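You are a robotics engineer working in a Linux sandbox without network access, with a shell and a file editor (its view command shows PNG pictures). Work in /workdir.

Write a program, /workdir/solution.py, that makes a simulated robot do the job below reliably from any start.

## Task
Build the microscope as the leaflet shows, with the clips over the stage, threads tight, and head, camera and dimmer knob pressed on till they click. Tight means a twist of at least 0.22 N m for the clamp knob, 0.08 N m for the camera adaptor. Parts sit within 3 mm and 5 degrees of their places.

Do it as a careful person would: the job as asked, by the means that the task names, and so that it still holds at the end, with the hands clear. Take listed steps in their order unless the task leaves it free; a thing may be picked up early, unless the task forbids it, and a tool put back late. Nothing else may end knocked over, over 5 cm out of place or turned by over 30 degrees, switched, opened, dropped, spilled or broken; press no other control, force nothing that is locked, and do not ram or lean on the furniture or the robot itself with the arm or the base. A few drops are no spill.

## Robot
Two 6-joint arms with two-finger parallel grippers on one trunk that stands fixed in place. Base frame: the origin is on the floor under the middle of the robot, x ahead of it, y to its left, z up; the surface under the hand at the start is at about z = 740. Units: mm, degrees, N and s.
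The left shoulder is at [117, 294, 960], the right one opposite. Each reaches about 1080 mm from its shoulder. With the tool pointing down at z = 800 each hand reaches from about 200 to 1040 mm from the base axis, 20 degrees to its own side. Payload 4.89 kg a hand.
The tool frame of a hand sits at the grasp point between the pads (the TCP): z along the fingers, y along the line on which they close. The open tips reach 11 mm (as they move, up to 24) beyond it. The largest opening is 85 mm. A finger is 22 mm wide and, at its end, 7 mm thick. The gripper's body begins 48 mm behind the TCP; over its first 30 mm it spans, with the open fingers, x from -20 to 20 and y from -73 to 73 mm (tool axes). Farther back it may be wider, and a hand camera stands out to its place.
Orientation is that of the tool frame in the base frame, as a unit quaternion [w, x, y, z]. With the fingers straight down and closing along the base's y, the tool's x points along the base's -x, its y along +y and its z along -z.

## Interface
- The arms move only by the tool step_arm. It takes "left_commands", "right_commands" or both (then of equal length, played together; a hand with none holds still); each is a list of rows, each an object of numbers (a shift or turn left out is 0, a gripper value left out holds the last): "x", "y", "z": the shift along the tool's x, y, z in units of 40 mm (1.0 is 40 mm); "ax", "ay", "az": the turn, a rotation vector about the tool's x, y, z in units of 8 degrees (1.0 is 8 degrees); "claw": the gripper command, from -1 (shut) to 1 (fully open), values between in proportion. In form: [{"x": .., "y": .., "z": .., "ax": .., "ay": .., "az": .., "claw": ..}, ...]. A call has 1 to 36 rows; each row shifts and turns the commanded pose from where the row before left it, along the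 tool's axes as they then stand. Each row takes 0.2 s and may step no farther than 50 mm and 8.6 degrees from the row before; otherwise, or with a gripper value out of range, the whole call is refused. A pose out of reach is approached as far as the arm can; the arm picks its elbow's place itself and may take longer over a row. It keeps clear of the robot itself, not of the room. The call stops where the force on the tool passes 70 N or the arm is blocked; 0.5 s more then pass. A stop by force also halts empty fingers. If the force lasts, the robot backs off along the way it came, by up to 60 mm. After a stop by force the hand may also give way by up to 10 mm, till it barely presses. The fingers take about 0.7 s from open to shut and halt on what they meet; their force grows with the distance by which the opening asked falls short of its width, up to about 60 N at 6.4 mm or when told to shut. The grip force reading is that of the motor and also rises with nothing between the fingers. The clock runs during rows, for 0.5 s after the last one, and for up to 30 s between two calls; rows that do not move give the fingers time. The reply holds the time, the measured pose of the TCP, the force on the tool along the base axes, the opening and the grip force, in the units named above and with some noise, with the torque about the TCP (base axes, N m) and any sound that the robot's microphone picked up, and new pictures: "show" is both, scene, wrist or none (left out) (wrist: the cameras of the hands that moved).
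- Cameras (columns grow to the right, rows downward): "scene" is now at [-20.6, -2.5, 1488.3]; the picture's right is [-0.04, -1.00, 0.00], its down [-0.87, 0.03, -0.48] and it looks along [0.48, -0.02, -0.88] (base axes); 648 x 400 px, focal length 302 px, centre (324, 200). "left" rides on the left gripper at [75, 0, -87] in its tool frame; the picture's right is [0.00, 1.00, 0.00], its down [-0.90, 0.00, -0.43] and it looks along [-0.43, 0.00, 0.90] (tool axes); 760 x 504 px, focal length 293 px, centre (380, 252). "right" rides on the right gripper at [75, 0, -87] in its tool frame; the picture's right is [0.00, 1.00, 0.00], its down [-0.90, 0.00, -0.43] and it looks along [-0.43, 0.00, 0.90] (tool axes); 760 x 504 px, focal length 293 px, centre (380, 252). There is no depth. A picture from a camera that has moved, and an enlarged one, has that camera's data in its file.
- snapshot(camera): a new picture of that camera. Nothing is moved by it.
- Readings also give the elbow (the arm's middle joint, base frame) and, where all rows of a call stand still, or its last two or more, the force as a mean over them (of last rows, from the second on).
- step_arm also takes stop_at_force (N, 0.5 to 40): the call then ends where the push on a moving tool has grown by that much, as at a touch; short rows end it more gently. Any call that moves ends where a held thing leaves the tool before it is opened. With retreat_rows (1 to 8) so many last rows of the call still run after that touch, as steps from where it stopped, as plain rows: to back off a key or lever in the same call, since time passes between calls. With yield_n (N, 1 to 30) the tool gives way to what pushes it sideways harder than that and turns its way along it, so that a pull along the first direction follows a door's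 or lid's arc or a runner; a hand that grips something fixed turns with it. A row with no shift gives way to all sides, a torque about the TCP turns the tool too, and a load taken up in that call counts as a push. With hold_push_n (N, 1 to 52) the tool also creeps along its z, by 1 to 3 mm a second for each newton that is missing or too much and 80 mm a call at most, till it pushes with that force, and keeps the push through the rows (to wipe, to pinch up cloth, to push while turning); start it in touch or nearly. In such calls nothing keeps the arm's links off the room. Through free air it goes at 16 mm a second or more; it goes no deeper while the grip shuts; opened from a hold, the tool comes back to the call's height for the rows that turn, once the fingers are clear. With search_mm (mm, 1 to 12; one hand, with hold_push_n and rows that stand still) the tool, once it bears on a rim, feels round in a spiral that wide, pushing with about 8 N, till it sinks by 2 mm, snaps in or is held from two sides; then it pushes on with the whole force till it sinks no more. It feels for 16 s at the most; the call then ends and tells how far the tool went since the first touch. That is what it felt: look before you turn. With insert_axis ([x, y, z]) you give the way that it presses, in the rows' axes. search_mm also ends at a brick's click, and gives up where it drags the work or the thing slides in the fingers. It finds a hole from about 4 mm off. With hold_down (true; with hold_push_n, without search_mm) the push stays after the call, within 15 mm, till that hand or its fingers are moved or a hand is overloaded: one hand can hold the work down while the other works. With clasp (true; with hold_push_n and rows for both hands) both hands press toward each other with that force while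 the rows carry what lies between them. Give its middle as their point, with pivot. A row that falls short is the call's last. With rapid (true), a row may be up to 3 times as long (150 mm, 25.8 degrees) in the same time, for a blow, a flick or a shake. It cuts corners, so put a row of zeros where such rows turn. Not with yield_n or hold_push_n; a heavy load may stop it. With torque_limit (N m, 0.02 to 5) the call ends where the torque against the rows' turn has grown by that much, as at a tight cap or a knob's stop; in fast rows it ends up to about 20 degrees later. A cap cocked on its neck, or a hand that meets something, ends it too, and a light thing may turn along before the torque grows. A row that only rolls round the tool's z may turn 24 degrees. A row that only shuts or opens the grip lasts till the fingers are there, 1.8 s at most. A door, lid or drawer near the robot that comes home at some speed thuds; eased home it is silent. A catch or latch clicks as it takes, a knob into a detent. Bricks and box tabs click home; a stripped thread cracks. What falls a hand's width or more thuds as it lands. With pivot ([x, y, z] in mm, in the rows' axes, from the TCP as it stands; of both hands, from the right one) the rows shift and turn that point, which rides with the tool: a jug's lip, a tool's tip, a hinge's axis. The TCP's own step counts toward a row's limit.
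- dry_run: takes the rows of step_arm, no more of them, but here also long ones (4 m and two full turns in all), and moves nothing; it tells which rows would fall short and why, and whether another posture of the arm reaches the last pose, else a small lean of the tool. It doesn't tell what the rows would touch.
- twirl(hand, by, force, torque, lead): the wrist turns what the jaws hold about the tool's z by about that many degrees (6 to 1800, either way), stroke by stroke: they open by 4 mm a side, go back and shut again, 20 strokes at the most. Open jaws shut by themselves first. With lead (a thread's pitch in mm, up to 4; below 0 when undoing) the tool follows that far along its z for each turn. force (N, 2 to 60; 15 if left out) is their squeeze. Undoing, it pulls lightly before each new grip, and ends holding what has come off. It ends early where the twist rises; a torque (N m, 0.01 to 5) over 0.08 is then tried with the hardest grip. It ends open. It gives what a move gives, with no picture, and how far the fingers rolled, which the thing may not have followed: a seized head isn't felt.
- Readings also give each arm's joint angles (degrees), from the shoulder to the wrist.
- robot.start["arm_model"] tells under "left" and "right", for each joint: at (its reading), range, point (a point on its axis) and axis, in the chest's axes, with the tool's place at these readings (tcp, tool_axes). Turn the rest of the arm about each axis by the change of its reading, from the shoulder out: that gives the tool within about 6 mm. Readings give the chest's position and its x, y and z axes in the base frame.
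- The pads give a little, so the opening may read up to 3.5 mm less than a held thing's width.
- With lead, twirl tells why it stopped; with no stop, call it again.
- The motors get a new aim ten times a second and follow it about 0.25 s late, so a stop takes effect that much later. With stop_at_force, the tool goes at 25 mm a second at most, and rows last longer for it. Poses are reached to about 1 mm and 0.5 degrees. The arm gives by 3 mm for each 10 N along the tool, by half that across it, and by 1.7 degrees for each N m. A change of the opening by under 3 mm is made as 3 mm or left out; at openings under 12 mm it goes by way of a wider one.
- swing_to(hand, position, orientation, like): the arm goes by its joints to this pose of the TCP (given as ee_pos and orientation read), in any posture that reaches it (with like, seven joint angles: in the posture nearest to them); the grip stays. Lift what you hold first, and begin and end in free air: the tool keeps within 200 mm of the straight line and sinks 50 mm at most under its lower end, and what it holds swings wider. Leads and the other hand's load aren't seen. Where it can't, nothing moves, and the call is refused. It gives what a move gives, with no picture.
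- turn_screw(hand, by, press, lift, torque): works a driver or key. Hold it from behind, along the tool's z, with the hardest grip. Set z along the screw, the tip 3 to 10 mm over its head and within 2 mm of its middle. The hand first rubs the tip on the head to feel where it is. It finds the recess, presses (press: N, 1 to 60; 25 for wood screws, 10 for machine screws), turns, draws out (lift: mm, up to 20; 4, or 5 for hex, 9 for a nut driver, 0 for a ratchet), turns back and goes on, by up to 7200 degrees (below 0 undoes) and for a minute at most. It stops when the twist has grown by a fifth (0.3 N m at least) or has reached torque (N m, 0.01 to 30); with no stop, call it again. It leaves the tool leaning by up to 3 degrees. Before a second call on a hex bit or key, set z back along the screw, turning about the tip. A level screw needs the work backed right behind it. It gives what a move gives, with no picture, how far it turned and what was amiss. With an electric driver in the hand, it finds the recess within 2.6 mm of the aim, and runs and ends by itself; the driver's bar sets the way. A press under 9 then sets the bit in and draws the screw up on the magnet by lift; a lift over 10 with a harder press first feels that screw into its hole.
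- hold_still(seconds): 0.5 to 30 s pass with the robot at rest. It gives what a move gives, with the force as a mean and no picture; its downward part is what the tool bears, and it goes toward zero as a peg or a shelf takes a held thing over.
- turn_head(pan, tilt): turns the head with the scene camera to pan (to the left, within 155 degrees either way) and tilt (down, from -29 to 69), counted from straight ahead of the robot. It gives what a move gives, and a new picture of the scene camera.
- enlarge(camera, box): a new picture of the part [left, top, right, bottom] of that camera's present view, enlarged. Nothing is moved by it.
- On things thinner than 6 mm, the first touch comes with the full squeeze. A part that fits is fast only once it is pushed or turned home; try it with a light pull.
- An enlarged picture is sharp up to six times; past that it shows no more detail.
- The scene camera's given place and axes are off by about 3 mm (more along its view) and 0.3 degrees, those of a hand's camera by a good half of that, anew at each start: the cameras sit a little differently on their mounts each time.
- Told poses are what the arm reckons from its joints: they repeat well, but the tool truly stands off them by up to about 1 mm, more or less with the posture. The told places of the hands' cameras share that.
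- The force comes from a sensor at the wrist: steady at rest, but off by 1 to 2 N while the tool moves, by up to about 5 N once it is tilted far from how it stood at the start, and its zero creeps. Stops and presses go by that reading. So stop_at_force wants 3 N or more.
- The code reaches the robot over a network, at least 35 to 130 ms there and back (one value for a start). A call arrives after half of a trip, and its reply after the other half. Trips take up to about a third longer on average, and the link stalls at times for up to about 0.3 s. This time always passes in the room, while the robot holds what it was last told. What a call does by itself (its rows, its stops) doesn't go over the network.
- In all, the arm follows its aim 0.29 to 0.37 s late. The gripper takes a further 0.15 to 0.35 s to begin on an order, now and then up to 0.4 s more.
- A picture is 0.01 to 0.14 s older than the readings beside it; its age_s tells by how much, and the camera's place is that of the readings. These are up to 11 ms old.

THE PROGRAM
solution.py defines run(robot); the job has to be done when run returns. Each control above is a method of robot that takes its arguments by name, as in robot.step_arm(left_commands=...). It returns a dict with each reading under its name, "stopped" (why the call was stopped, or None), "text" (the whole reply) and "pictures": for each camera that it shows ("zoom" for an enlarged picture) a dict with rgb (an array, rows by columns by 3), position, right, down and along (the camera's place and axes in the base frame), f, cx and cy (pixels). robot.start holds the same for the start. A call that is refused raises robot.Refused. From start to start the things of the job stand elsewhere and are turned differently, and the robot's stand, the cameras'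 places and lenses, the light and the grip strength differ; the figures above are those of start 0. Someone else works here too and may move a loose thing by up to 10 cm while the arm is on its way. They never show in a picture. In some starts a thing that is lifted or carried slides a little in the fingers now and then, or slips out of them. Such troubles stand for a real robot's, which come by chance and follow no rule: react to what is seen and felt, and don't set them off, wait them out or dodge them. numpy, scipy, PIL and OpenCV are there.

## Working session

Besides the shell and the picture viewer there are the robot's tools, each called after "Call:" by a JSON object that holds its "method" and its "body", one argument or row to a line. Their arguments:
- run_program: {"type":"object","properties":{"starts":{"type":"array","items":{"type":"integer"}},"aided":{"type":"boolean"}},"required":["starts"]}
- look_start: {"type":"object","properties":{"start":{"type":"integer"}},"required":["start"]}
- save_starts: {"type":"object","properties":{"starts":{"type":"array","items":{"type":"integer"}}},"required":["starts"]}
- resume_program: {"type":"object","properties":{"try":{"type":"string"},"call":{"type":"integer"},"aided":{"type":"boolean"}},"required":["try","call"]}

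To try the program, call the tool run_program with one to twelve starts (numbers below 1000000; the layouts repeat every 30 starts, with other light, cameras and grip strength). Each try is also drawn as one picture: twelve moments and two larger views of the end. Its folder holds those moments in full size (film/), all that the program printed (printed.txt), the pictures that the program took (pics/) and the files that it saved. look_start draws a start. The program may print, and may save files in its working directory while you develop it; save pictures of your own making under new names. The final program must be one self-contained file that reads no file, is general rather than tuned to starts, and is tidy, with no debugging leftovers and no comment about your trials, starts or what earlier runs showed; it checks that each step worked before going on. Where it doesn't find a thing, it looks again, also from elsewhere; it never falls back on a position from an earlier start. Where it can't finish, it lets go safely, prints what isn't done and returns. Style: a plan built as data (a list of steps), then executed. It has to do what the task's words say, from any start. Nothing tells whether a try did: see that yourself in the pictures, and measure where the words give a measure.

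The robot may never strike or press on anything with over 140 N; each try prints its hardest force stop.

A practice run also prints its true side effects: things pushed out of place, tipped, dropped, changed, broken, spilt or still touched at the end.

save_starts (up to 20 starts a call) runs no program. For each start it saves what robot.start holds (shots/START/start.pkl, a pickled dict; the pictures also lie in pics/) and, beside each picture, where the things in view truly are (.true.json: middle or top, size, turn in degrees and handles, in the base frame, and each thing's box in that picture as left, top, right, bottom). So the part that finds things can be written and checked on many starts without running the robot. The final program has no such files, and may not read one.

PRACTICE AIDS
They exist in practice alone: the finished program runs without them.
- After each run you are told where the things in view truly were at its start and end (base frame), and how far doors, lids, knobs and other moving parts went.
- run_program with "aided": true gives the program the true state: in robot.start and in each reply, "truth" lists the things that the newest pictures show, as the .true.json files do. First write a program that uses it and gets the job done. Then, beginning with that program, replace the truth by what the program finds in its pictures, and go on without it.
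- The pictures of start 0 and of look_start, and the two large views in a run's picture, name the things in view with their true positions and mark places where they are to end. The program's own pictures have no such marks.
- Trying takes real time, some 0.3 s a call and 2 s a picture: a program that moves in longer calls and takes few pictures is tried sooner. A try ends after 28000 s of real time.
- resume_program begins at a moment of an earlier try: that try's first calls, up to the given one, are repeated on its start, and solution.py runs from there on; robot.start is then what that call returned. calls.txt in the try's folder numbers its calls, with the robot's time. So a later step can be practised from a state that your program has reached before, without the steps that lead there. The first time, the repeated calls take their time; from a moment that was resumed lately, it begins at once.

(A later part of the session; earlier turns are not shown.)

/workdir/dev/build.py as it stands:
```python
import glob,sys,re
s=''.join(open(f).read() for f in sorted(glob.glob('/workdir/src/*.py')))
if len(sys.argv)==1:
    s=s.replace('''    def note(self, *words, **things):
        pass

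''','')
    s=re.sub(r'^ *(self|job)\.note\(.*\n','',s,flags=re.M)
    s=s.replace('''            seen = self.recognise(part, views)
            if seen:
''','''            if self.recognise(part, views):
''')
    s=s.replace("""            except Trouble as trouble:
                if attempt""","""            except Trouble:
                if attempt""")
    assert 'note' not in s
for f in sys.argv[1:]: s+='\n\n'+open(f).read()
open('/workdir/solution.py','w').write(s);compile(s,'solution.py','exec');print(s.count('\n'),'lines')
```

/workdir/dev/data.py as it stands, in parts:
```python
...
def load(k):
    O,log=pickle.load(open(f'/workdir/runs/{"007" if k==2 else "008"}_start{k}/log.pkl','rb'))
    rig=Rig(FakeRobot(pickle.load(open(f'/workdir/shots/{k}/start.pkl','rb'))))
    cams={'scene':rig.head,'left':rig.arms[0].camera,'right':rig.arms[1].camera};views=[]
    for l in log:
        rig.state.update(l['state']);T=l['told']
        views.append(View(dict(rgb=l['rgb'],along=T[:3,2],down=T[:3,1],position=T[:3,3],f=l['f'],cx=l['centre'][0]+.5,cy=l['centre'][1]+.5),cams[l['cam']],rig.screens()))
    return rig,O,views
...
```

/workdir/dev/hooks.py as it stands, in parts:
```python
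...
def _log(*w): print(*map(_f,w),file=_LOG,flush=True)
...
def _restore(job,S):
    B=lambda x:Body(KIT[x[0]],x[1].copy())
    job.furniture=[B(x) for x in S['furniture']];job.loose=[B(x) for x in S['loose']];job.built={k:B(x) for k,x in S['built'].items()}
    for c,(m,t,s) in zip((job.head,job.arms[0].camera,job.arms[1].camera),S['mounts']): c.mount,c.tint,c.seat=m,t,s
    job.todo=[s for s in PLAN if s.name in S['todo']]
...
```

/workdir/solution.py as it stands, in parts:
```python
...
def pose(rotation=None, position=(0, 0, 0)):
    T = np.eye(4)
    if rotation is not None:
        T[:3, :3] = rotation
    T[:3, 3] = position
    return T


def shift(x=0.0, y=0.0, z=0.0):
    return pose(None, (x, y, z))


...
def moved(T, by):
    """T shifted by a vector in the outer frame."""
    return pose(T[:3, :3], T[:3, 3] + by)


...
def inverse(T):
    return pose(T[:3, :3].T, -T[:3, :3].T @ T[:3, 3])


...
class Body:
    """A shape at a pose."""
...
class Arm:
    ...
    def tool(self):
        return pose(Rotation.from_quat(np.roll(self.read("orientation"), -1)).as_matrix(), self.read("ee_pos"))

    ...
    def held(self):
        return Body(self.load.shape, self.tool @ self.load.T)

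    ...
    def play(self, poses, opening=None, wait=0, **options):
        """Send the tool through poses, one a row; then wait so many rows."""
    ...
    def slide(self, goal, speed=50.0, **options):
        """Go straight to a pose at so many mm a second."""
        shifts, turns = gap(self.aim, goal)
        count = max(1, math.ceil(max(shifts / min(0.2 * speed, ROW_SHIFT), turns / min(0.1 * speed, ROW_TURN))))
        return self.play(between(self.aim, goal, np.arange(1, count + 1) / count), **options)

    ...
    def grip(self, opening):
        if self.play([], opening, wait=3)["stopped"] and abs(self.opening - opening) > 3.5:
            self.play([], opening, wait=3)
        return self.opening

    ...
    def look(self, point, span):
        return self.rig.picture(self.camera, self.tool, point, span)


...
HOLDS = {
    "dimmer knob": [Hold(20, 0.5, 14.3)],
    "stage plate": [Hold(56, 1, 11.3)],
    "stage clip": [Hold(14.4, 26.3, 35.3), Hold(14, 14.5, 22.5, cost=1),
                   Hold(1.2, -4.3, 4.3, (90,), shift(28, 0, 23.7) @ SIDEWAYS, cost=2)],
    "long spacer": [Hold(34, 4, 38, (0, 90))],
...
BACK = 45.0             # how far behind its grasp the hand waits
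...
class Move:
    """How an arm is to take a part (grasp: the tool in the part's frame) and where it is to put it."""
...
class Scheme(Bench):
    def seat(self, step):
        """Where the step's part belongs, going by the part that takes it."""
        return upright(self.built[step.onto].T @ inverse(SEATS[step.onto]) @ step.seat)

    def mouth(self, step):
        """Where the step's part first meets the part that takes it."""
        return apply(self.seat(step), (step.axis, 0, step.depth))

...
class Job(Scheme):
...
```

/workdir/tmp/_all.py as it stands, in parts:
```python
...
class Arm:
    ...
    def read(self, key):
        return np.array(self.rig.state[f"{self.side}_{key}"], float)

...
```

```bash
cd /workdir; cat dev/hooks.py dev/st.py; sed -n 95,214p src/e_view.py
```

```text
import pickle,time,os,json,traceback,re
np.set_printoptions(precision=2,suppress=True,linewidth=200)
_K=int(os.getcwd().split('start')[-1]);_CFG=json.load(open('/workdir/tmp/cfg.json'));_LOG=open('log.txt','w');_N=[0,0];_T0=time.time();_TR=[]
def _f(w): return f'{w:.2f}' if isinstance(w,(float,np.floating)) else '('+' '.join(map(_f,w))+')' if isinstance(w,tuple) else str(w)
def _log(*w): print(*map(_f,w),file=_LOG,flush=True)
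_call=Rig.call
def call(self,control,**a):
    _N[0]+=1;r=_call(self,control,**a)
    if control not in('enlarge','turn_head'):
        opts={k:v for k,v in a.items() if not k.endswith('commands') and k!='insert_axis'}
        open('texts.txt','a').write(f'#{_N[0]} {control} {opts}\n{r["text"]}\n')
        extra=[l for l in r['text'].split('\n') if l.strip() and not re.match(r'(t|left_[\w ]*|right_[\w ]*|chest [\w ]*|head pan, tilt):',l)]
        extra=[l for l in extra if not re.match(r'(Executed|Played) \d+ (of \d+ )?rows?\.$',l)]
        extra=[l for l in extra if not re.search('joints allow|changed by as much|stops so far',l)]
        if extra: _log('   #',_N[0],control,*opts.values(),'|',' / '.join(extra)[:520])
    return r
Rig.call=call
def _overlay(view,bodies):
    im=(255*(view.rgb/255.)**.75).astype('u1')
    for b,c in zip(bodies,[(255,0,255)]+[(0,255,0)]*60):
        t=Trace(b,view,[s for s in bodies if s is not b],1,250)
        if t.count:
            for p in view.project(apply(b.T,t.local))[0]: cv2.circle(im,(int(p[0]*16),int(p[1]*16)),20,c,-1,cv2.LINE_AA,4)
    return im
def _state(self):
    return dict(furniture=[(b.shape.name,b.T) for b in self.furniture],loose=[(b.shape.name,b.T) for b in self.loose],built={k:(b.shape.name,b.T) for k,b in self.built.items()},
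      mounts=[(c.mount,c.tint,c.seat) for c in(self.head,self.arms[0].camera,self.arms[1].camera)],aims=[a.aim for a in self.arms],todo=[s.name for s in self.todo],call=_N[0],
      loads=[a.load and (a.load.shape.name,a.load.T) for a in self.arms],state={k:x for k,x in self.state.items() if k not in('pictures','text','truth')})
def note(self,*words,views=(),bodies=(),move=None,prior=None):
    if move is not None:
        m=move;words+=(m.arm.side,'w',m.hold.width,'open',m.opening,'cost',m.cost,'slants',slant_of(np.array([m.start@m.grasp,m.goal@m.grasp])).round(),'tip',apply(m.grasp,[0,0,tip_reach(m.hold.width)]).round(1),'cam',round(heading((m.goal@m.grasp)[:3,0])),'to',m.goal[:3,3].round(),round(angle(m.goal[:3,2],Z)))
    if words[0]=='inspect': words+=(bodies[0].middle.round(1),round(angle(bodies[0].T[:3,2],Z),1))
    if words[0] in('load','check','hover','inspect') and len(bodies):
        c=[t for t in self.state.get('truth') or [] if t['name']==bodies[0].shape.name and 'centre' in t];mid=sum(bodies[0].bounds)/2
        if c: t=min(c,key=lambda t:np.linalg.norm(mid-t['centre']));words+=('ERR',(mid-t['centre']).round(1),'tilt',round(angle(bodies[0].T[:3,2],Z)),t.get('tilt'),*(['yaw',round(wrap(heading(bodies[0].T[:3,0])-t.get('yaw',t.get('turn',0))-90,bodies[0].shape.symmetry),1)] if bodies[0].shape.symmetry and bodies[0].T[2,2]>.9 else []),*(['PRIOR',(sum(prior.bounds)/2-t['centre']).round(1)] if prior else []))
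    if len(views):
        _N[1]+=1;words+=(f'[{_N[1]}]',)
        for i,v in enumerate(views):
            im=_overlay(v,list(bodies));cv2.putText(im,f'{_N[1]} {words[0]} {self.todo[0].name if self.todo else ""}',(5,28),0,.9,(255,255,0),2);cv2.imwrite(f'n{_N[1]:03d}_{i}.jpg',im[:,:,::-1])
        pickle.dump(dict(words=words,truth=self.state.get('truth'),prior=prior and prior.T,job=_state(self),bodies=[(b.shape.name,b.T) for b in bodies],views=[dict(cam=v.camera.name,png=cv2.imencode('.png',v.rgb)[1],told=v.told,f=v.f,centre=v.centre,screens=[(s.shape.name,s.T) for s in v.screens if s.shape.name!='link']) for v in views]),open(f'n{_N[1]:03d}.pkl','wb'))
    _log(f' {self.state["t"]:.0f}s',*words)
    if words[0]=='TROUBLE':
        if not isinstance(words[1],Trouble): _log(''.join(traceback.format_exception(words[1])))
        _TR.append(1);pickle.dump(_state(self),open(f't{len(_TR):02d}.pkl','wb'))
        if len(_TR)>_CFG.get('troubles',10): raise _Enough
Job.note=note
def _restore(job,S):
    B=lambda x:Body(KIT[x[0]],x[1].copy())
    job.furniture=[B(x) for x in S['furniture']];job.loose=[B(x) for x in S['loose']];job.built={k:B(x) for k,x in S['built'].items()}
    for c,(m,t,s) in zip((job.head,job.arms[0].camera,job.arms[1].camera),S['mounts']): c.mount,c.tint,c.seat=m,t,s
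    job.todo=[s for s in PLAN if s.name in S['todo']]
_do=Job.do
class _Enough(BaseException): pass
def do(self,step,part=None):
    if part is not None: _log('== redo',step.name);return _do(self,step,part)
    i=PLAN.index(step);pickle.dump(_state(self),open(f's{i:02d}.pkl','wb'))
    if i>=_CFG.get('stop',99): raise _Enough
    if _CFG.get('bail') and self.state['t']>_CFG['bail']: raise _Enough
    _log(f'== {i} {step.name} call {_N[0]} t {self.state["t"]:.0f} real {time.time()-_T0:.0f}');return _do(self,step)
Job.do=do
_ts=Bench.take_stock
def take_stock(self,names,views=(),spurned=()):
    _TR.append(1) if len(names)<20 else 0
    if len(_TR)>_CFG.get('troubles',10): raise _Enough
    _ts(self,names,views,spurned);_log(' stock',len(self.loose),'of',len(names),f't {self.state["t"]:.0f}',[(p.shape.name,*map(int,p.middle),round(angle(p.T[:3,2],Z))) for p in self.loose if p.T[2,2]<.97],[b.shape.name for b in self.furniture[4:]])
Bench.take_stock=take_stock
_prepare=Job.prepare
def prepare(self):
    path=f'/workdir/tmp/ready{_K}.pkl'
    if _CFG.get('resume'):
        S=pickle.load(open(_CFG['resume'],'rb'));_restore(self,S);self.state.update(self.robot.real_start);_N[0]=S['call']
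        for a,aim in zip(self.arms,S['aims']): a.aim=aim
    elif _CFG.get('cached') and os.path.exists(path):
        for arm in self.arms: arm.slide(moved(arm.aim,max(0.,1150-arm.aim[2,3])*Z),200)
        self.clear_the_view();_restore(self,pickle.load(open(path,'rb')));self.face(self.middle)
    else:
        _prepare(self);pickle.dump(_state(self),open(path,'wb'))
    if 'only' in _CFG: self.todo=[PLAN[i] for i in _CFG['only']]
Job.prepare=prepare
_sight=Job.sight;_J=dict(_CFG.get('jolt',{}))
def sight(self,arm,part,point):
    if _J.get(str(_K))==PLAN.index(self.todo[0]):
        _J.clear();M=moved(turned(np.eye(4),turn(Z,12),self.base.middle),(50,-40,0));_log('JOLT')
        for b in self.built.values(): b.T=M@b.T
    return _sight(self,arm,part,point)
Job.sight=sight
_review=Job.review;_W=dict(_CFG.get('twist',{}))
def review(self):
    w=_W.get(str(_K))
    if w and len(PLAN)-len(self.todo)==w[0]:
        _W.clear();step=PLAN[w[1]];true=step.seat;part=self.built.pop(step.name);self.loose.append(part);_log('TWIST')
        step.seat=true@turn(Z,w[2]);self.part=part;self.move=None
        try: self.swivel(step)
        except Trouble as e: _log('twist failed',e)
        step.seat=true;self.loose.remove(part);self.built[step.name]=part;part.T=self.seat(step);self.falls.append(self.base.middle)
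    _review(self)
Job.review=review
_plan=Scheme.plan_move;_C=dict(_CFG.get('cramp',{}));_CN=[0]
def plan_move(self,step,part):
    if _C.get(str(_K))==PLAN.index(step) and _CN[0]<2: _CN[0]+=1;raise Cramped('test')
    return _plan(self,step,part)
Scheme.plan_move=plan_move
_bring=Job.bring;_L={i:u for i,u in _CFG.get('lay',{}).get(str(_K),[])}
def bring(self,step,height=None):
    u=_L.pop(PLAN.index(step),None)
    if u is None: return _bring(self,step,height)
    part=self.part;m=Planner(self,part,[part.T],self.stations(part,align(unit(u),Z),self.free_spots(part),2.),HOVER).best();_log('LAY',u,m and m.cost)
    if m is None: return
    self.take(m);m.arm.slide(moved(m.arm.aim,30*Z),40);self.put_down(m.goal)
Job.bring=bring
_insert=Job.insert;_P={i:u for i,u in _CFG.get('perch',{}).get(str(_K),[])}
def insert(self,step,spin):
    u=_P.pop(PLAN.index(step),None)
    if u is None: return _insert(self,step,spin)
    arm=self.move.arm;goal=shift(*u)@self.seat(step)@spin@inverse(arm.load.T);_log('PERCH',u)
    self.carry(shift(z=45)@goal);arm.slide(goal,20,stop_at_force=4);raise Dropped('test')
Job.insert=insert
_run=run
def run(robot):
    if not _CFG.get('resume'): pickle.dump({k:v for k,v in robot.start.items() if k!='truth'},open('start.pkl','wb'))
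    if _CFG.get('resume'):
        class R:
            start=pickle.load(open(f'/workdir/shots/{_K}/start.pkl','rb'));real_start=robot.start;Refused=robot.Refused
            def __getattr__(s,k): return getattr(robot,k)
        r=R()
    else: r=robot
    try: _run(r)
    except _Enough: pass
    except Exception: _log(traceback.format_exc());print(traceback.format_exc()[-300:])
exec(open('/workdir/dev/lib.py').read())
class _R:
    def __init__(s,start): s.start=start
def restore(run,name):
    k=int(run.split('start')[1]);S=pickle.load(open(f'/workdir/runs/{run}/{name}.pkl','rb'));P=S
    if 'job' in S: S=S['job']
    job=Job(_R(pickle.load(open(f'/workdir/shots/{k%30}/start.pkl' if not os.path.exists(f'/workdir/runs/{run}/start.pkl') else f'/workdir/runs/{run}/start.pkl','rb'))))
    B=lambda x:Body(KIT[x[0]],x[1].copy())
    job.furniture=[B(x) for x in S['furniture']];job.loose=[B(x) for x in S['loose']];job.built={k:B(x) for k,x in S['built'].items()}
    cams={c.name:c for c in (job.head,job.arms[0].camera,job.arms[1].camera)}
    for c,(m,t,s) in zip(cams.values(),S['mounts']): c.mount,c.tint,c.seat=m,t,s
    job.todo=[s for s in PLAN if s.name in S['todo']];job.state.update(S['state'])
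    for a,aim,l in zip(job.arms,S['aims'],S['loads']): a.aim=aim;a.load=l and B(l)
    job.views=[]
    shapes={s.name:s for s in (FINGER,INNER_LINK,OUTER_LINK,PALM)}
    for v in P.get('views',[]):
        w=View.__new__(View);w.rgb=cv2.imdecode(v['png'],1);w.camera=cams[v['cam']];w.told=v['told'];w.f=v['f'];w.centre=v['centre'];w.size=np.array(w.rgb.shape[1::-1]);w.screens=[Body(shapes[n],T) for n,T in v['screens']]
        job.views.append(w)
    job.noted=[B(x) for x in P.get('bodies',[])];job.words=P.get('words')
    return job
def why_room(arm,T,opening=None):
    job=arm.rig;poses=T[None];q,ok=arm.chain.solve(poses);balls=arm.chain.balls(q);mv=arm.chain.ball_joints>0;other=arm.other.bodies()
    print('q',q[0].round(),ok,'links/things',clearance(balls[:,mv],arm.chain.ball_radii[mv]+10,job.bodies,35),'links/other',clearance(balls[:,mv],arm.chain.ball_radii[mv]+10,other,35),'hand/other',clearance(apply(poses,HAND_BALLS[:,:3]),HAND_BALLS[:,3]+10,other,35),'self',arm.chain.self_clearance(balls,poses)-15,'hand',hand_room(poses,arm.opening if opening is None else opening,[*job.bodies,*job.stand],arm.load))
        strength = np.maximum(middle - 1.5 * aslant, 0) * ((middle > left) & (middle >= right))
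        strength = strength ** 2 / (strength ** 2 + (2 * noise) ** 2) * (0.7 + 0.3 * np.tanh(8 * strength))
        offset = steps[2:-2] + 0.5 * (left - right) / np.minimum(left + right - 2 * middle, -1e-6)
        best = np.argsort(-strength, axis=1)[:, :self.KEPT]
        self.strength = np.take_along_axis(strength, best, 1)
        self.offset = np.take_along_axis(np.clip(offset, -reach - 1, reach + 1), best, 1)

    def match(self, T, blur):
        """For each sample: the way to its edge (mm), the belief in it, its place and its normal."""
        points = apply(T, self.local)
        pixels = self.view.project(points)[0]
        gone = (pixels * self.across).sum(1) - self.start
        misses = (self.offset - gone[:, None]) * self.scale[:, None]
        blur = np.maximum(blur, 0.9 * self.scale)[:, None]
        belief = self.strength * np.exp(-0.5 * (misses / blur) ** 2)
        total = belief.sum(1)
        R = self.view.T[:3, :3]
        slant = ((pixels - self.view.centre) * self.across).sum(1) / self.view.f
        normal = np.column_stack([self.across, -slant]) @ R.T
        return (belief * misses).sum(1) / (total + 1e-9), np.minimum(total, 1.0), points, normal


def support_for(body, views, screens, wanted):
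    """The share of the body's wanted edges that the pictures show."""
    traces = [Trace(body, view, screens, 1.0, 120, wanted) for view in views]
    beliefs = [trace.match(body.T, 0.3)[1] for trace in traces if trace.count > 5]
    return float(np.concatenate(beliefs).mean()) if beliefs else 0.0


def twist(step, about):
    """The small motion (shift, turn in radians) about a point."""
    return moved(turned(np.eye(4), Rotation.from_rotvec(step[3:]).as_matrix(), about), step[:3])


def slack(shifts, turns, axes=None):
    """How firmly a pose is known beforehand: mm and degrees along the given axes."""
    sigma = np.concatenate([np.broadcast_to(shifts, 3), np.radians(np.broadcast_to(turns, 3))])
    R = np.kron(np.eye(2), np.eye(3) if axes is None else axes[:3, :3])
    return R @ np.diag(sigma ** -2.0) @ R.T


@dataclass
class Fit:
    T: np.ndarray
    support: float          # the share of the expected edges that the pictures show
    count: int


def fit_motion(bodies, views, screens, reach, prior, pivot, within=math.inf, most=300):
    """The common motion that lays the bodies' edges (those so near to the pivot) on the pictures' edges."""
    motion = np.eye(4)
    wanted = [np.linalg.norm(apply(body.T, body.shape.edges) - pivot, axis=1) < within for body in bodies]
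    sights = [(k, view) for k, body in enumerate(bodies) for view in views
              if wanted[k].any() and view.inside(view.project(body.skin)[0]).any()]
    shares = np.array([body.shape.radius * edges.mean() ** 0.5 for body, edges in zip(bodies, wanted)])
    shares = (most * shares / max(shares.max(), 1e-6)).astype(int) + 6
    for stage in np.geomspace(reach / 2, 0.1, 21).reshape(3, -1):
        placed = [Body(body.shape, motion @ body.T) for body in bodies]
        traces = [(k, Trace(placed[k], view, [*screens, *placed[:k], *placed[k + 1:]], 2 * stage[0] + 0.3,
                            shares[k], wanted[k])) for k, view in sights]
        traces = [(k, trace) for k, trace in traces if trace.count > 5]
        if not traces:
            return Fit(motion, 0.0, 0)
        for blur in np.repeat(stage, 2):
            about = apply(motion, pivot)
            miss, belief, points, normal = (np.concatenate(column) for column in zip(
                *(trace.match(motion @ bodies[k].T, blur) for k, trace in traces)))
            J = np.column_stack([normal, np.cross(points - about, normal)])
            weight = belief / (belief + 0.15) / (12 * (blur ** 2 + 0.04))
            off = np.concatenate([about - pivot, np.radians(rotvec(motion))])
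            step = np.linalg.solve((J.T * weight) @ J + prior, J.T @ (weight * miss) - prior @ off)
            motion = twist(step, about) @ motion
    belief = np.concatenate([trace.match(motion @ bodies[k].T, 0.2)[1] for k, trace in traces])
    return Fit(motion, float(belief.mean()), len(belief))


def fit_edges(shape, T, views, screens=(), reach=3.0, prior=None, most=300, pivot=None):
    """The pose near T at which the shape's edges lie on the pictures' edges."""
    body = Body(shape, T)
    fit = fit_motion([body], views, screens, reach, slack(20, 30) if prior is None else prior,
                     body.middle if pivot is None else pivot, most=most)
    return Fit(fit.T @ T, fit.support, fit.count)


def fit_mounts(bodies, views, screens, reach=4.0, fixed=()):
    """Fit the bodies' poses and the cameras' mounts together to pictures from many sides."""
    bodies = [*bodies, *fixed]
    cameras = list({view.camera.name: view.camera for view in views}.values())
    size = 6 * (len(cameras) + len(bodies))
    support = 0.0
    for stage in np.geomspace(reach / 2, 0.12, 24).reshape(4, -1):
        traces = [(k, Trace(body, view, [b for b in [*bodies, *screens] if b is not body], 2 * stage[0] + 0.3, 400))
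                  for k, body in enumerate(bodies) for view in views]
        traces = [(k, trace) for k, trace in traces if trace.count > 10]
        for blur in np.repeat(stage, 2):
            H, g, beliefs = np.eye(size) * 1e-3, np.zeros(size), []
            for c, camera in enumerate(cameras):
                firm = slack(*((3.0, 0.3) if camera.name == "scene" else (1.8, 0.18)))
                off = np.concatenate([camera.mount[:3, 3], np.radians(rotvec(camera.mount))])
                H[6 * c:6 * c + 6, 6 * c:6 * c + 6] += firm
                g[6 * c:6 * c + 6] -= firm @ off
            for k, trace in traces:
                view, body = trace.view, bodies[k]
                miss, belief, points, normal = trace.match(body.T, blur)
                c, b, R = 6 * cameras.index(view.camera), 6 * (len(cameras) + k), view.T[:3, :3]
                J = np.zeros((len(miss), size))
                J[:, c:c + 6] = -np.column_stack([normal @ R, np.cross(points - view.eye, normal) @ R])
                J[:, b:b + 6] = np.column_stack([normal, np.cross(points - body.middle, normal)]) * (body not in fixed)
                weight = belief / (belief + 0.15) / (40 * (blur ** 2 + 0.04))
                H += (J.T * weight) @ J
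                g += J.T @ (weight * miss)
                beliefs.append(belief)
            steps = np.linalg.solve(H, g).reshape(-1, 6)
            for camera, step in zip(cameras, steps):
                camera.mount = camera.mount @ twist(step, np.zeros(3))
            for body, step in zip(bodies, steps[len(cameras):]):
                body.T = twist(step, body.middle) @ body.T
            support = float(np.concatenate(beliefs).mean()) if beliefs else 0.0
    return support
```

```bash
cd /workdir; for r in 021_start70 021_start73 021_start75 021_start76 021_start79 019_start42 019_start31; do echo "--- $r"; c=$(grep "^== 18" runs/$r/log.txt | sed -E 's/.*call ([0-9]+).*/\1/'); python - $r $c <<'E'
import sys,re
t=open(f'/workdir/runs/{sys.argv[1]}/texts.txt').read();c=int(sys.argv[2])
for blk in re.split(r'(?m)^#(?=\d+ )',t)[1:]:
    n=int(blk.split()[0])
    if n<c: continue
    h=blk.split('\n')[0]
    if not re.search("stop_at_force': (5|14)|search_mm",h): continue
    out=[]
    for s in('left','right'):
        op=float(re.search(s+r'_opening: ([\d.]+)',blk).group(1))
        if op<40:
            g=lambda k:re.search(s+'_'+k+r': (.*)',blk).group(1)
            out+=[s[0],g('ee_pos'),'F',g('force'),'M',g('moment'),'op',op,g('gripper_force')]
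    tt=re.search(r't: ([\d.]+)',blk).group(1)
    print(h[:4],h.split('{')[1][:34],tt,*out,'STOP' if 'stopped' in blk else '',(re.search(r'first touch: (\[.*?\])',blk) or [0,''])[1])
E
done | cut -c1-210
```

```text
--- 021_start70
1040 'stop_at_force': 5} 2460.2 l [278.5, 137.7, 1095.1] F [2.8, -1.4, 1.9] M [0.17, 0.46, 0.09] op 32.5 0.0 r [382.7, 108.2, 1017.3] F [0.1, 0.6, 0.3] M [-0.09, 0.01, 0.04] op 30.4 4.2  
1041 'stop_at_force': 5} 2462.2 l [278.5, 137.7, 1095.1] F [3.0, -1.2, 2.0] M [0.16, 0.49, 0.08] op 32.5 0.1 r [382.5, 108.0, 1010.5] F [-0.5, 0.8, -0.5] M [-0.13, -0.04, 0.04] op 34.0 15.4 STOP 
1042 'hold_push_n': 10, 'search_mm': 3} 2480.0 l [278.3, 137.5, 1095.2] F [2.6, -1.9, 1.9] M [0.2, 0.45, 0.13] op 32.5 0.1 r [382.7, 110.1, 1001.8] F [-4.0, -1.4, 10.6] M [-0.12, 0.09, 0.01] op 34.3 24.9  [0.1,
1043 'stop_at_force': 14} 2481.5 l [278.1, 137.6, 1095.2] F [3.2, -1.8, 1.9] M [0.21, 0.51, 0.12] op 32.5 0.1 r [382.8, 111.0, 1001.1] F [-5.4, 0.3, 23.0] M [-0.03, 0.13, 0.02] op 34.3 24.2  
1094 'stop_at_force': 5} 2601.7 l [383.2, 42.6, 1017.0] F [0.3, -1.3, 0.1] M [0.19, 0.04, -0.08] op 30.4 3.9  
1095 'stop_at_force': 5} 2603.5 l [383.2, 43.3, 1009.8] F [0.1, -1.1, 0.2] M [0.15, 0.01, -0.07] op 33.2 14.4 STOP 
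1096 'hold_push_n': 10, 'search_mm': 3} 2621.4 l [382.6, 41.8, 1001.8] F [2.2, -0.7, 7.3] M [0.26, -0.08, -0.08] op 33.7 24.3  [-0.5, -1.4, 0.1]
1097 'stop_at_force': 14} 2623.1 l [382.1, 41.9, 1002.0] F [1.3, -1.2, 3.6] M [0.21, 0.06, -0.08] op 33.7 24.0 STOP 
--- 021_start73
740  'stop_at_force': 5} 1840.6 r [478.3, 58.2, 1016.3] F [0.0, 1.3, -0.6] M [-0.18, 0.01, 0.02] op 29.5 3.6  
741  'stop_at_force': 5} 1842.5 r [478.4, 58.4, 1009.6] F [-0.3, 1.2, -0.5] M [-0.14, -0.03, 0.0] op 33.2 17.8 STOP 
742  'hold_push_n': 10, 'search_mm': 3} 1860.5 r [477.4, 60.0, 1001.5] F [1.6, -1.4, 6.3] M [-0.21, -0.08, 0.01] op 34.0 28.2  [-1.0, 1.5, -0.2]
743  'stop_at_force': 14} 1862.2 r [477.9, 60.5, 1002.0] F [0.4, -0.3, 1.6] M [-0.2, 0.02, -0.01] op 34.0 28.5 STOP 
769  'stop_at_force': 5} 1914.9 r [480.3, -6.0, 1016.1] F [0.4, 1.1, -0.2] M [-0.13, 0.04, 0.04] op 30.0 3.8  
770  'stop_at_force': 5} 1916.8 r [479.8, -6.0, 1009.5] F [0.0, 1.2, 0.0] M [-0.12, -0.01, 0.05] op 33.2 17.6 STOP 
771  'hold_push_n': 10, 'search_mm': 3} 1934.8 r [478.3, -6.3, 1001.5] F [3.5, -0.8, 10.4] M [-0.26, -0.14, 0.06] op 34.0 24.3  [-1.8, -0.4, 0.0]
772  'stop_at_force': 14} 1936.6 r [478.2, -6.0, 1001.8] F [1.7, 1.3, 2.6] M [-0.13, 0.01, 0.03] op 34.0 24.3 STOP 
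--- 021_start75
769  'stop_at_force': 5} 1885.2 r [478.5, 59.5, 1017.9] F [-1.2, 0.2, -1.4] M [-0.04, -0.16, 0.02] op 28.1 8.1  
770  'stop_at_force': 5} 1886.9 r [478.9, 60.4, 1011.6] F [-1.0, 0.6, -0.8] M [-0.08, -0.09, 0.01] op 28.1 8.1 STOP 
771  'hold_push_n': 10, 'search_mm': 3} 1893.0 r [477.5, 59.3, 1005.7] F [-0.8, 0.5, -0.1] M [-0.13, -0.12, 0.0] op 28.1 7.7 STOP [-1.1, -1.0, -5.5]
772  'stop_at_force': 14} 1894.8 r [478.2, 60.2, 1005.7] F [-0.4, 0.4, 0.9] M [-0.13, -0.06, 0.01] op 28.1 7.7 STOP 
773  'hold_push_n': 10, 'search_mm': 6} 1905.8 r [478.7, 59.6, 1000.7] F [-0.9, 0.8, 0.7] M [-0.15, -0.13, 0.02] op 28.1 7.1 STOP [0.9, 0.2, -4.6]
791  'stop_at_force': 5} 1931.4 r [477.1, 61.2, 1023.3] F [-0.7, 0.2, -0.1] M [-0.06, -0.14, 0.02] op 24.5 0.6 STOP 
807  'stop_at_force': 5} 1953.3 r [477.8, 59.7, 1022.3] F [-1.3, 1.4, 0.0] M [-0.21, -0.24, 0.02] op 23.9 0.2 STOP 
815  'stop_at_force': 5} 1965.7 r [477.8, 60.4, 1021.9] F [-1.0, 0.6, 0.4] M [-0.12, -0.19, 0.0] op 23.6 0.7 STOP 
832  'stop_at_force': 5} 1994.9 l [476.9, 58.9, 1016.6] F [-0.9, -0.3, -0.8] M [0.01, -0.11, -0.01] op 35.3 38.2  
833  'stop_at_force': 5} 1997.1 l [476.8, 59.1, 1002.0] F [-1.1, 0.5, 3.6] M [-0.07, -0.05, -0.02] op 35.3 37.6  
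834  'stop_at_force': 14} 1998.9 l [476.8, 59.0, 1001.8] F [0.0, 0.1, -0.2] M [-0.06, -0.07, -0.02] op 35.3 37.9 STOP 
869  'stop_at_force': 5} 2082.8 l [481.7, -6.6, 1018.4] F [0.7, -0.7, -0.1] M [0.09, 0.11, -0.07] op 30.1 4.0  
870  'stop_at_force': 5} 2084.7 l [480.9, -6.9, 1011.0] F [-0.1, 0.0, 0.1] M [-0.04, 0.01, -0.03] op 33.7 24.0 STOP 
871  'hold_push_n': 10, 'search_mm': 3} 2102.3 l [481.6, -8.8, 1003.1] F [3.0, 0.1, 7.3] M [0.23, 0.16, -0.11] op 34.0 31.4  [0.3, -1.9, -0.2]
872  'stop_at_force': 14} 2104.0 l [481.8, -8.5, 1003.3] F [0.5, 0.0, 1.5] M [0.14, 0.06, -0.07] op 34.0 31.2 STOP 
--- 021_start76
851  'stop_at_force': 5} 1965.6 l [383.6, 5.3, 1017.8] F [0.9, -1.9, 0.3] M [0.24, 0.17, -0.05] op 30.4 4.4 r [500.9, -108.2, 1123.2] F [-0.7, -0.8, -2.4] M [0.23, 0.05, -0.11] op 31.6 0.0  
852  'stop_at_force': 5} 1967.5 l [383.1, 5.3, 1010.1] F [1.5, -2.0, 0.2] M [0.27, 0.24, -0.05] op 34.4 20.8 r [500.9, -108.2, 1123.2] F [-0.7, -0.7, -2.4] M [0.23, 0.04, -0.11] op 31.6 0.1 STOP 
853  'hold_push_n': 10, 'search_mm': 3} 1985.3 l [382.3, 7.2, 1002.0] F [3.3, -3.6, 6.9] M [0.13, 0.12, -0.04] op 34.8 30.6 r [500.9, -108.3, 1123.2] F [-0.8, -0.7, -2.6] M [0.25, 0.06, -0.11] op 31.6 0.1  [-1.
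854  'stop_at_force': 14} 1987.0 l [382.2, 7.2, 1002.3] F [2.2, -3.4, 3.4] M [0.24, 0.1, -0.07] op 34.8 30.1 r [501.0, -108.3, 1123.1] F [-0.5, -0.7, -2.4] M [0.24, 0.07, -0.1] op 31.6 0.0 STOP 
887  'stop_at_force': 5} 2052.8 l [383.6, -58.9, 1016.5] F [0.9, -1.3, 0.2] M [0.18, 0.15, -0.03] op 30.0 4.6 r [273.8, -61.0, 1094.4] F [-0.1, 0.5, -0.5] M [-0.14, -0.1, -0.1] op 31.6 0.1  
888  'stop_at_force': 5} 2054.6 l [383.4, -58.4, 1009.5] F [1.2, -0.8, 0.0] M [0.12, 0.18, -0.04] op 33.6 19.7 r [273.8, -60.9, 1094.4] F [-0.1, 0.8, -0.7] M [-0.17, -0.13, -0.14] op 31.6 0.1 STOP 
889  'hold_push_n': 10, 'search_mm': 3} 2072.7 l [383.1, -56.7, 1001.8] F [-0.4, -4.3, 7.1] M [0.0, 0.27, -0.01] op 34.0 22.6 r [273.7, -61.1, 1094.4] F [0.0, 0.6, -0.5] M [-0.15, -0.1, -0.12] op 31.6 0.1  [-0.
890  'stop_at_force': 14} 2074.4 l [383.7, -57.3, 1001.4] F [1.4, -2.1, 2.1] M [0.05, 0.16, -0.05] op 34.0 22.1 r [273.8, -61.1, 1094.4] F [0.1, 0.7, -0.4] M [-0.17, -0.07, -0.12] op 31.6 0.2 STOP 
--- 021_start79
714  'stop_at_force': 5} 1745.9 l [282.5, 142.3, 1125.8] F [1.1, -2.0, -0.7] M [0.16, 0.06, 0.18] op 32.5 0.1 r [426.6, 60.1, 1018.7] F [1.1, 0.6, -0.1] M [-0.08, 0.18, 0.0] op 29.1 4.7  
715  'stop_at_force': 5} 1747.7 l [282.5, 142.3, 1125.8] F [1.1, -2.2, -1.0] M [0.16, 0.03, 0.19] op 32.5 0.1 r [426.4, 60.1, 1010.6] F [0.9, 0.5, -0.2] M [-0.05, 0.14, -0.02] op 33.9 21.7 STOP 
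716  'hold_push_n': 10, 'search_mm': 3} 1765.6 l [282.5, 142.4, 1125.8] F [1.3, -2.3, -0.7] M [0.2, 0.09, 0.19] op 32.5 0.0 r [425.5, 58.7, 1003.2] F [3.7, 1.7, 7.8] M [0.0, 0.01, 0.0] op 34.7 28.9  [-0.8, -1.1
717  'stop_at_force': 14} 1767.4 l [282.5, 142.4, 1125.8] F [1.6, -1.9, -1.1] M [0.13, 0.09, 0.15] op 32.5 0.1 r [425.1, 58.5, 1003.5] F [2.3, 1.0, 2.1] M [0.04, 0.1, -0.03] op 34.7 28.4 STOP 
765  'stop_at_force': 5} 1856.4 l [589.5, 34.3, 1124.5] F [-1.6, 1.8, -0.4] M [-0.2, -0.12, 0.19] op 32.5 0.2 r [427.7, -9.8, 1018.1] F [0.9, 0.1, -0.1] M [-0.02, 0.17, -0.02] op 29.7 3.6  
766  'stop_at_force': 5} 1858.4 l [589.5, 34.3, 1124.4] F [-1.6, 1.5, -0.2] M [-0.17, -0.15, 0.17] op 32.5 0.0 r [427.8, -9.7, 1010.1] F [0.7, 0.4, 0.7] M [-0.04, 0.12, 0.0] op 33.3 15.9 STOP 
767  'hold_push_n': 10, 'search_mm': 3} 1876.0 l [589.3, 34.2, 1124.6] F [-1.7, 1.8, -0.4] M [-0.2, -0.13, 0.2] op 32.5 0.0 r [427.5, -7.4, 1002.3] F [-1.0, -4.5, 9.1] M [-0.23, 0.17, -0.04] op 33.9 22.3  [-0.3
768  'stop_at_force': 14} 1877.6 l [589.5, 34.3, 1124.4] F [-1.4, 1.4, -0.1] M [-0.12, -0.12, 0.16] op 32.5 0.1 r [427.2, -7.2, 1002.4] F [0.8, -1.3, 2.1] M [-0.07, 0.17, -0.02] op 33.9 21.7 STOP 
--- 019_start42
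728  'stop_at_force': 5} 1849.6 l [377.3, 9.6, 1016.7] F [0.4, 0.3, -0.3] M [-0.03, 0.05, 0.01] op 30.1 4.0 r [219.8, -35.1, 1123.8] F [0.2, -0.4, 0.9] M [-0.07, 0.13, 0.05] op 32.5 0.0  
729  'stop_at_force': 5} 1851.4 l [377.5, 9.4, 1010.0] F [0.1, 0.2, -0.3] M [-0.05, 0.01, -0.01] op 33.2 17.3 r [219.8, -35.1, 1123.8] F [0.2, -0.3, 1.0] M [-0.08, 0.14, 0.05] op 32.5 0.0 STOP 
730  'hold_push_n': 10, 'search_mm': 3} 1869.4 l [376.5, 8.4, 1001.8] F [3.3, 2.5, 6.2] M [-0.05, -0.09, 0.01] op 33.6 27.4 r [219.8, -35.1, 1123.9] F [0.4, -0.3, 0.8] M [-0.09, 0.13, 0.04] op 32.5 0.1  [-1.2, 
731  'stop_at_force': 14} 1871.1 l [376.0, 7.6, 1002.4] F [1.5, 2.2, 1.5] M [-0.17, -0.03, -0.01] op 33.6 26.6 r [219.8, -35.1, 1123.8] F [0.4, -0.3, 0.8] M [-0.08, 0.13, 0.05] op 32.5 0.0 STOP 
760  'stop_at_force': 5} 1935.4 l [384.3, -58.9, 1016.9] F [0.6, -0.6, 0.1] M [0.08, 0.07, -0.06] op 30.1 4.9 r [538.3, -100.7, 1124.4] F [-0.3, 0.4, 1.6] M [-0.03, -0.3, 0.13] op 32.5 0.0  
761  'stop_at_force': 5} 1937.4 l [384.5, -59.0, 1009.5] F [0.8, -0.2, 0.9] M [0.03, 0.05, -0.06] op 34.3 22.3 r [538.4, -100.8, 1124.3] F [-0.4, 0.2, 1.3] M [0.0, -0.28, 0.11] op 32.5 0.1 STOP 
762  'hold_push_n': 10, 'search_mm': 3} 1955.4 l [383.2, -57.5, 1001.3] F [1.5, -4.7, 8.4] M [-0.07, 0.11, -0.04] op 34.6 31.5 r [538.2, -100.8, 1124.4] F [-0.4, 0.2, 1.7] M [0.0, -0.32, 0.12] op 32.5 0.0  [-1.
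763  'stop_at_force': 14} 1957.2 l [383.4, -57.2, 1001.7] F [0.9, -2.5, 2.7] M [0.07, 0.09, -0.08] op 34.6 31.9 r [538.3, -100.7, 1124.4] F [0.1, 0.0, 1.7] M [0.01, -0.26, 0.11] op 32.5 0.1 STOP 
--- 019_start31
738  'stop_at_force': 5} 1844.8 l [482.6, 107.2, 1015.8] F [-1.2, 0.4, -0.2] M [-0.09, -0.16, -0.03] op 30.0 5.4 r [352.9, 143.5, 1164.0] F [-0.1, 0.4, -0.4] M [-0.09, -0.04, -0.05] op 31.5 0.0  
739  'stop_at_force': 5} 1846.6 l [482.3, 107.2, 1009.2] F [-0.7, 0.3, 0.2] M [-0.08, -0.11, -0.02] op 34.6 25.1 r [352.8, 143.5, 1164.0] F [-0.2, 0.5, -0.5] M [-0.11, -0.05, -0.06] op 31.5 0.0 STOP 
740  'hold_push_n': 10, 'search_mm': 3} 1864.5 l [482.3, 108.9, 1001.2] F [-2.1, -1.6, 7.3] M [-0.14, -0.16, -0.05] op 35.0 28.2 r [352.8, 143.5, 1164.1] F [-0.4, 0.3, -0.5] M [-0.08, -0.08, -0.04] op 31.5 0.1 
741  'stop_at_force': 14} 1866.1 l [482.7, 108.7, 1001.3] F [-1.2, -0.5, 2.5] M [-0.19, -0.23, -0.03] op 35.0 26.8 r [352.8, 143.5, 1164.0] F [-0.3, 0.1, -0.4] M [-0.07, -0.07, -0.03] op 31.5 0.1 STOP 
766  'stop_at_force': 5} 1915.2 r [477.5, 40.9, 1017.7] F [-1.0, -0.4, 0.3] M [0.05, -0.14, -0.01] op 28.5 7.2  
767  'stop_at_force': 5} 1917.1 r [477.7, 41.2, 1011.4] F [-0.5, 0.6, -0.8] M [-0.1, -0.08, -0.01] op 33.4 24.6 STOP 
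768  'hold_push_n': 10, 'search_mm': 3} 1935.0 r [479.1, 40.5, 1002.6] F [-4.3, 2.1, 5.5] M [-0.05, -0.04, -0.01] op 35.0 27.2  [1.6, -0.2, 0.3]
769  'stop_at_force': 14} 1936.6 r [479.6, 40.2, 1002.7] F [-2.6, 1.2, 2.1] M [-0.07, -0.14, -0.02] op 35.0 27.1 STOP 
```

```bash
cd /workdir; sed -n '855,890p' runs/021_start71/calls.txt | cut -c1-200; ls runs | wc -l
```

```text
855 1954.7 s enlarge
856 1955.5 s enlarge
857 1960.3 s step_arm
858 1961.3 s step_arm
859 1964.9 s step_arm
860 1965.8 s step_arm
861 1965.9 s enlarge
862 1969.3 s step_arm
863 1969.4 s enlarge
864 1973.4 s step_arm
865 1973.5 s enlarge
866 1978.7 s step_arm
867 1978.8 s enlarge
868 1980.0 s step_arm
869 1982.0 s step_arm
870 1984.5 s step_arm
871 1986.5 s step_arm
872 1988.5 s step_arm
873 1992.6 s step_arm
874 1993.5 s step_arm
875 1997.2 s step_arm
876 1998.2 s step_arm
877 1998.2 s enlarge
878 1998.3 s enlarge
879 1999.1 s enlarge
880 2002.3 s step_arm
881 2004.2 s step_arm
882 2022.2 s step_arm
883 2023.7 s step_arm
884 2026.3 s step_arm
885 2027.9 s step_arm
886 2028.0 s enlarge
887 2028.0 s enlarge
888 2028.9 s enlarge
889 2036.7 s step_arm
890 2037.7 s step_arm
90
```

```bash
cd /workdir; cp -r src tmp/src_021; python - <<'E'
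import re
p='/workdir/dev/hooks.py';t=open(p).read()
t=t.replace("start=pickle.load(open(f'/workdir/shots/{_K}/start.pkl','rb'))","start=pickle.load(open(os.path.dirname(_CFG['resume'])+'/start.pkl','rb'))")
t=t.replace("S=pickle.load(open(_CFG['resume'],'rb'));_restore(self,S);","S=pickle.load(open(_CFG['resume'],'rb'));S=S.get('job',S);_restore(self,S);")
open(p,'w').write(t)
E
cat > dev/exp_cup.py <<'E'
def _truth(job,tag,cam='left',point=None):
    arm=job.arms[0 if cam=='left' else 1];step=job.todo[0]
    v=arm.look(job.mouth(step) if point is None else point,110);cv2.imwrite(f'x_{tag}.jpg',v.rgb[:,:,::-1])
    T=job.state.get('truth') or []
    near=lambda n:min([t for t in T if t['name']==n and 'centre' in t] or [dict(centre=[0,0,0],tilt=None)],key=lambda t:np.linalg.norm(np.array(t['centre'])-job.mouth(step)))
    c,e=near('eye cup'),near('eyepiece');a=job.move.arm
    _log('T',tag,'cup',c['centre'],c.get('tilt'),'piece',e['centre'],e.get('tilt'),'tool',a.tool[:3,3].round(1),'F',a.read('force'),'op',a.opening)
def work(self):
    step=self.todo[0];P=pickle.load(open(_CFG['resume'],'rb'));arm=self.arms[1]
    arm.aim=pose(arm.aim[:3,:3],arm.tool[:3,3])
    arm.load=Body(step.shape,P['job']['loads'][1][1]);self.part=Body(step.shape,arm.held.T)
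    self.move=Move(arm,HOLDS['eye cup'][0],inverse(arm.load.T),49,arm.held.T,self.seat(step),0)
    height=lambda:float(arm.held.T[2,3]-self.seat(step)[2,3])
    _truth(self,'a0')
    arm.play([], wait=3, hold_push_n=10, search_mm=3, insert_axis=[float(v) for v in -arm.tool[2, :3]]);_truth(self,'a1')
    arm.slide(moved(arm.aim, -(height() + 8) * Z), 10, stop_at_force=14);_truth(self,'a2')
    self.part.T, arm.load = arm.held.T, None;self.loose.append(self.part)
    arm.grip(41);_truth(self,'a3')
    arm.slide(arm.aim @ shift(z=-BACK), 60);_truth(self,'a4')
    raise _Enough
Job.work=work
E
echo '{"bail":9600,"troubles":16,"resume":"/workdir/runs/021_start71/n120.pkl"}' > tmp/cfg.json; python dev/build.py dev/hooks.py dev/exp_cup.py; python -c "import ast;ast.parse(open('/workdir/solution.py').read())"
```

```text
3080 lines
```

Call:
{"method": "resume_program", "body": {
  "try": "021_start71",
  "call": 881,
  "aided": true
}}

```text
start 71: the program ran to its end; ended at 2029 s after 9 calls; force stops 0; side effects: none; picture: runs/022_start71/film.png
truly, at the start (base frame, mm): stage plate middle [361.0, 110.0, 756.0], turned -136.0 degrees; stage clip middle [475.0, 303.0, 756.0], turned 114.0 degrees; stage clip middle [470.0, 167.0, 756.0], turned 128.0 degrees; long spacer middle [507.0, -121.0, 770.0], turned -166.0 degrees; short spacer middle [535.0, 150.0, 758.0], turned -90.0 degrees; ring light middle [566.0, 230.0, 764.0], turned -90.0 degrees; focus arm middle [567.0, 303.0, 768.0], turned -90.0 degrees; column washer middle [622.0, 142.0, 754.0], turned -95.0 degrees; zoom body middle [434.0, -106.0, 787.0], turned -66.0 degrees; eye tube middle [455.0, -337.0, 754.0], turned -4.0 degrees; eyepiece middle [385.0, -262.0,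 768.0], turned 171.0 degrees; eye cup middle [326.0, -161.0, 759.0], turned 81.0 degrees; eye tube middle [576.0, -182.0, 769.0], turned 165.0 degrees; eyepiece middle [586.0, -232.0, 768.0], turned 130.0 degrees; eye cup middle [323.0, -265.0, 759.0], turned -77.0 degrees; dimmer knob middle [434.0, 141.0, 757.0], turned 158.0 degrees
truly, at the end (base frame, mm): stage plate middle [503.0, 33.0, 774.0], turned -136.0 degrees; stage clip middle [516.0, -5.0, 776.0], turned 23.0 degrees; stage clip middle [524.0, 66.0, 776.0], turned 146.0 degrees; long spacer middle [597.0, 22.0, 792.0], turned -96.0 degrees; short spacer middle [597.0, 23.0, 848.0], turned -96.0 degrees; ring light middle [544.0, 28.0, 826.0], turned -96.0 degrees; focus arm middle [545.0, 28.0, 874.0], turned -96.0 degrees; column washer middle [598.0, 22.0, 896.0], turned -91.0 degrees; zoom body middle [502.0, 27.0, 871.0], turned -96.0 degrees; eye tube middle [483.0, 0.0, 941.0], turned 1.0 degrees; eyepiece middle [483.0, 0.0, 963.0], turned 174.0 degrees; eye cup middle [491.0, 69.0, 982.0], turned 73.0 degrees; eye tube middle [490.0, 68.0, 941.0], turned 173.0 degrees; eyepiece middle [491.0, 69.0, 963.0], turned 129.0 degrees; eye cup middle [323.0, -265.0, 759.0], turned -77.0 degrees; dimmer knob middle [443.0, -12.0, 780.0], turned 148.0 degrees
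```

```bash
cd /workdir; cat runs/022_start71/log.txt | cut -c1-250; ls runs/022_start71
```

```text
T a0 cup [490.0, 68.0, 990.0] 0 piece [490.0, 68.0, 963.0] 0 tool [ 488.6   70.6 1009.9] F [-0.1 -0.7  0.3] op 34.00
   # 881 step_arm 10 3 | the right tool went since the first touch: [1.3, 1.1, -0.4]
T a1 cup [491.0, 69.0, 982.0] 1 piece [491.0, 69.0, 963.0] 1 tool [ 490.    71.8 1001.4] F [-4.2 -0.8  9.3] op 34.40
T a2 cup [491.0, 70.0, 982.0] 0 piece [491.0, 70.0, 963.0] 1 tool [ 490.3   72.9 1000.3] F [-3.9  0.5 21.3] op 34.40
T a3 cup [491.0, 69.0, 982.0] 0 piece [491.0, 69.0, 963.0] 0 tool [ 490.4   72.4 1001.2] F [ 0.4 -0.6  0.2] op 41.20
T a4 cup [491.0, 69.0, 982.0] 0 piece [491.0, 69.0, 963.0] 0 tool [ 486.4   81.5 1033.9] F [ 0.  -0.7 -0.4] op 41.20
end real 3356 cpu 4 186 MB
calls.txt
film
film.png
log.txt
pics
printed.txt
solution.py
texts.txt
x_a0.jpg
x_a1.jpg
x_a2.jpg
x_a3.jpg
x_a4.jpg
```

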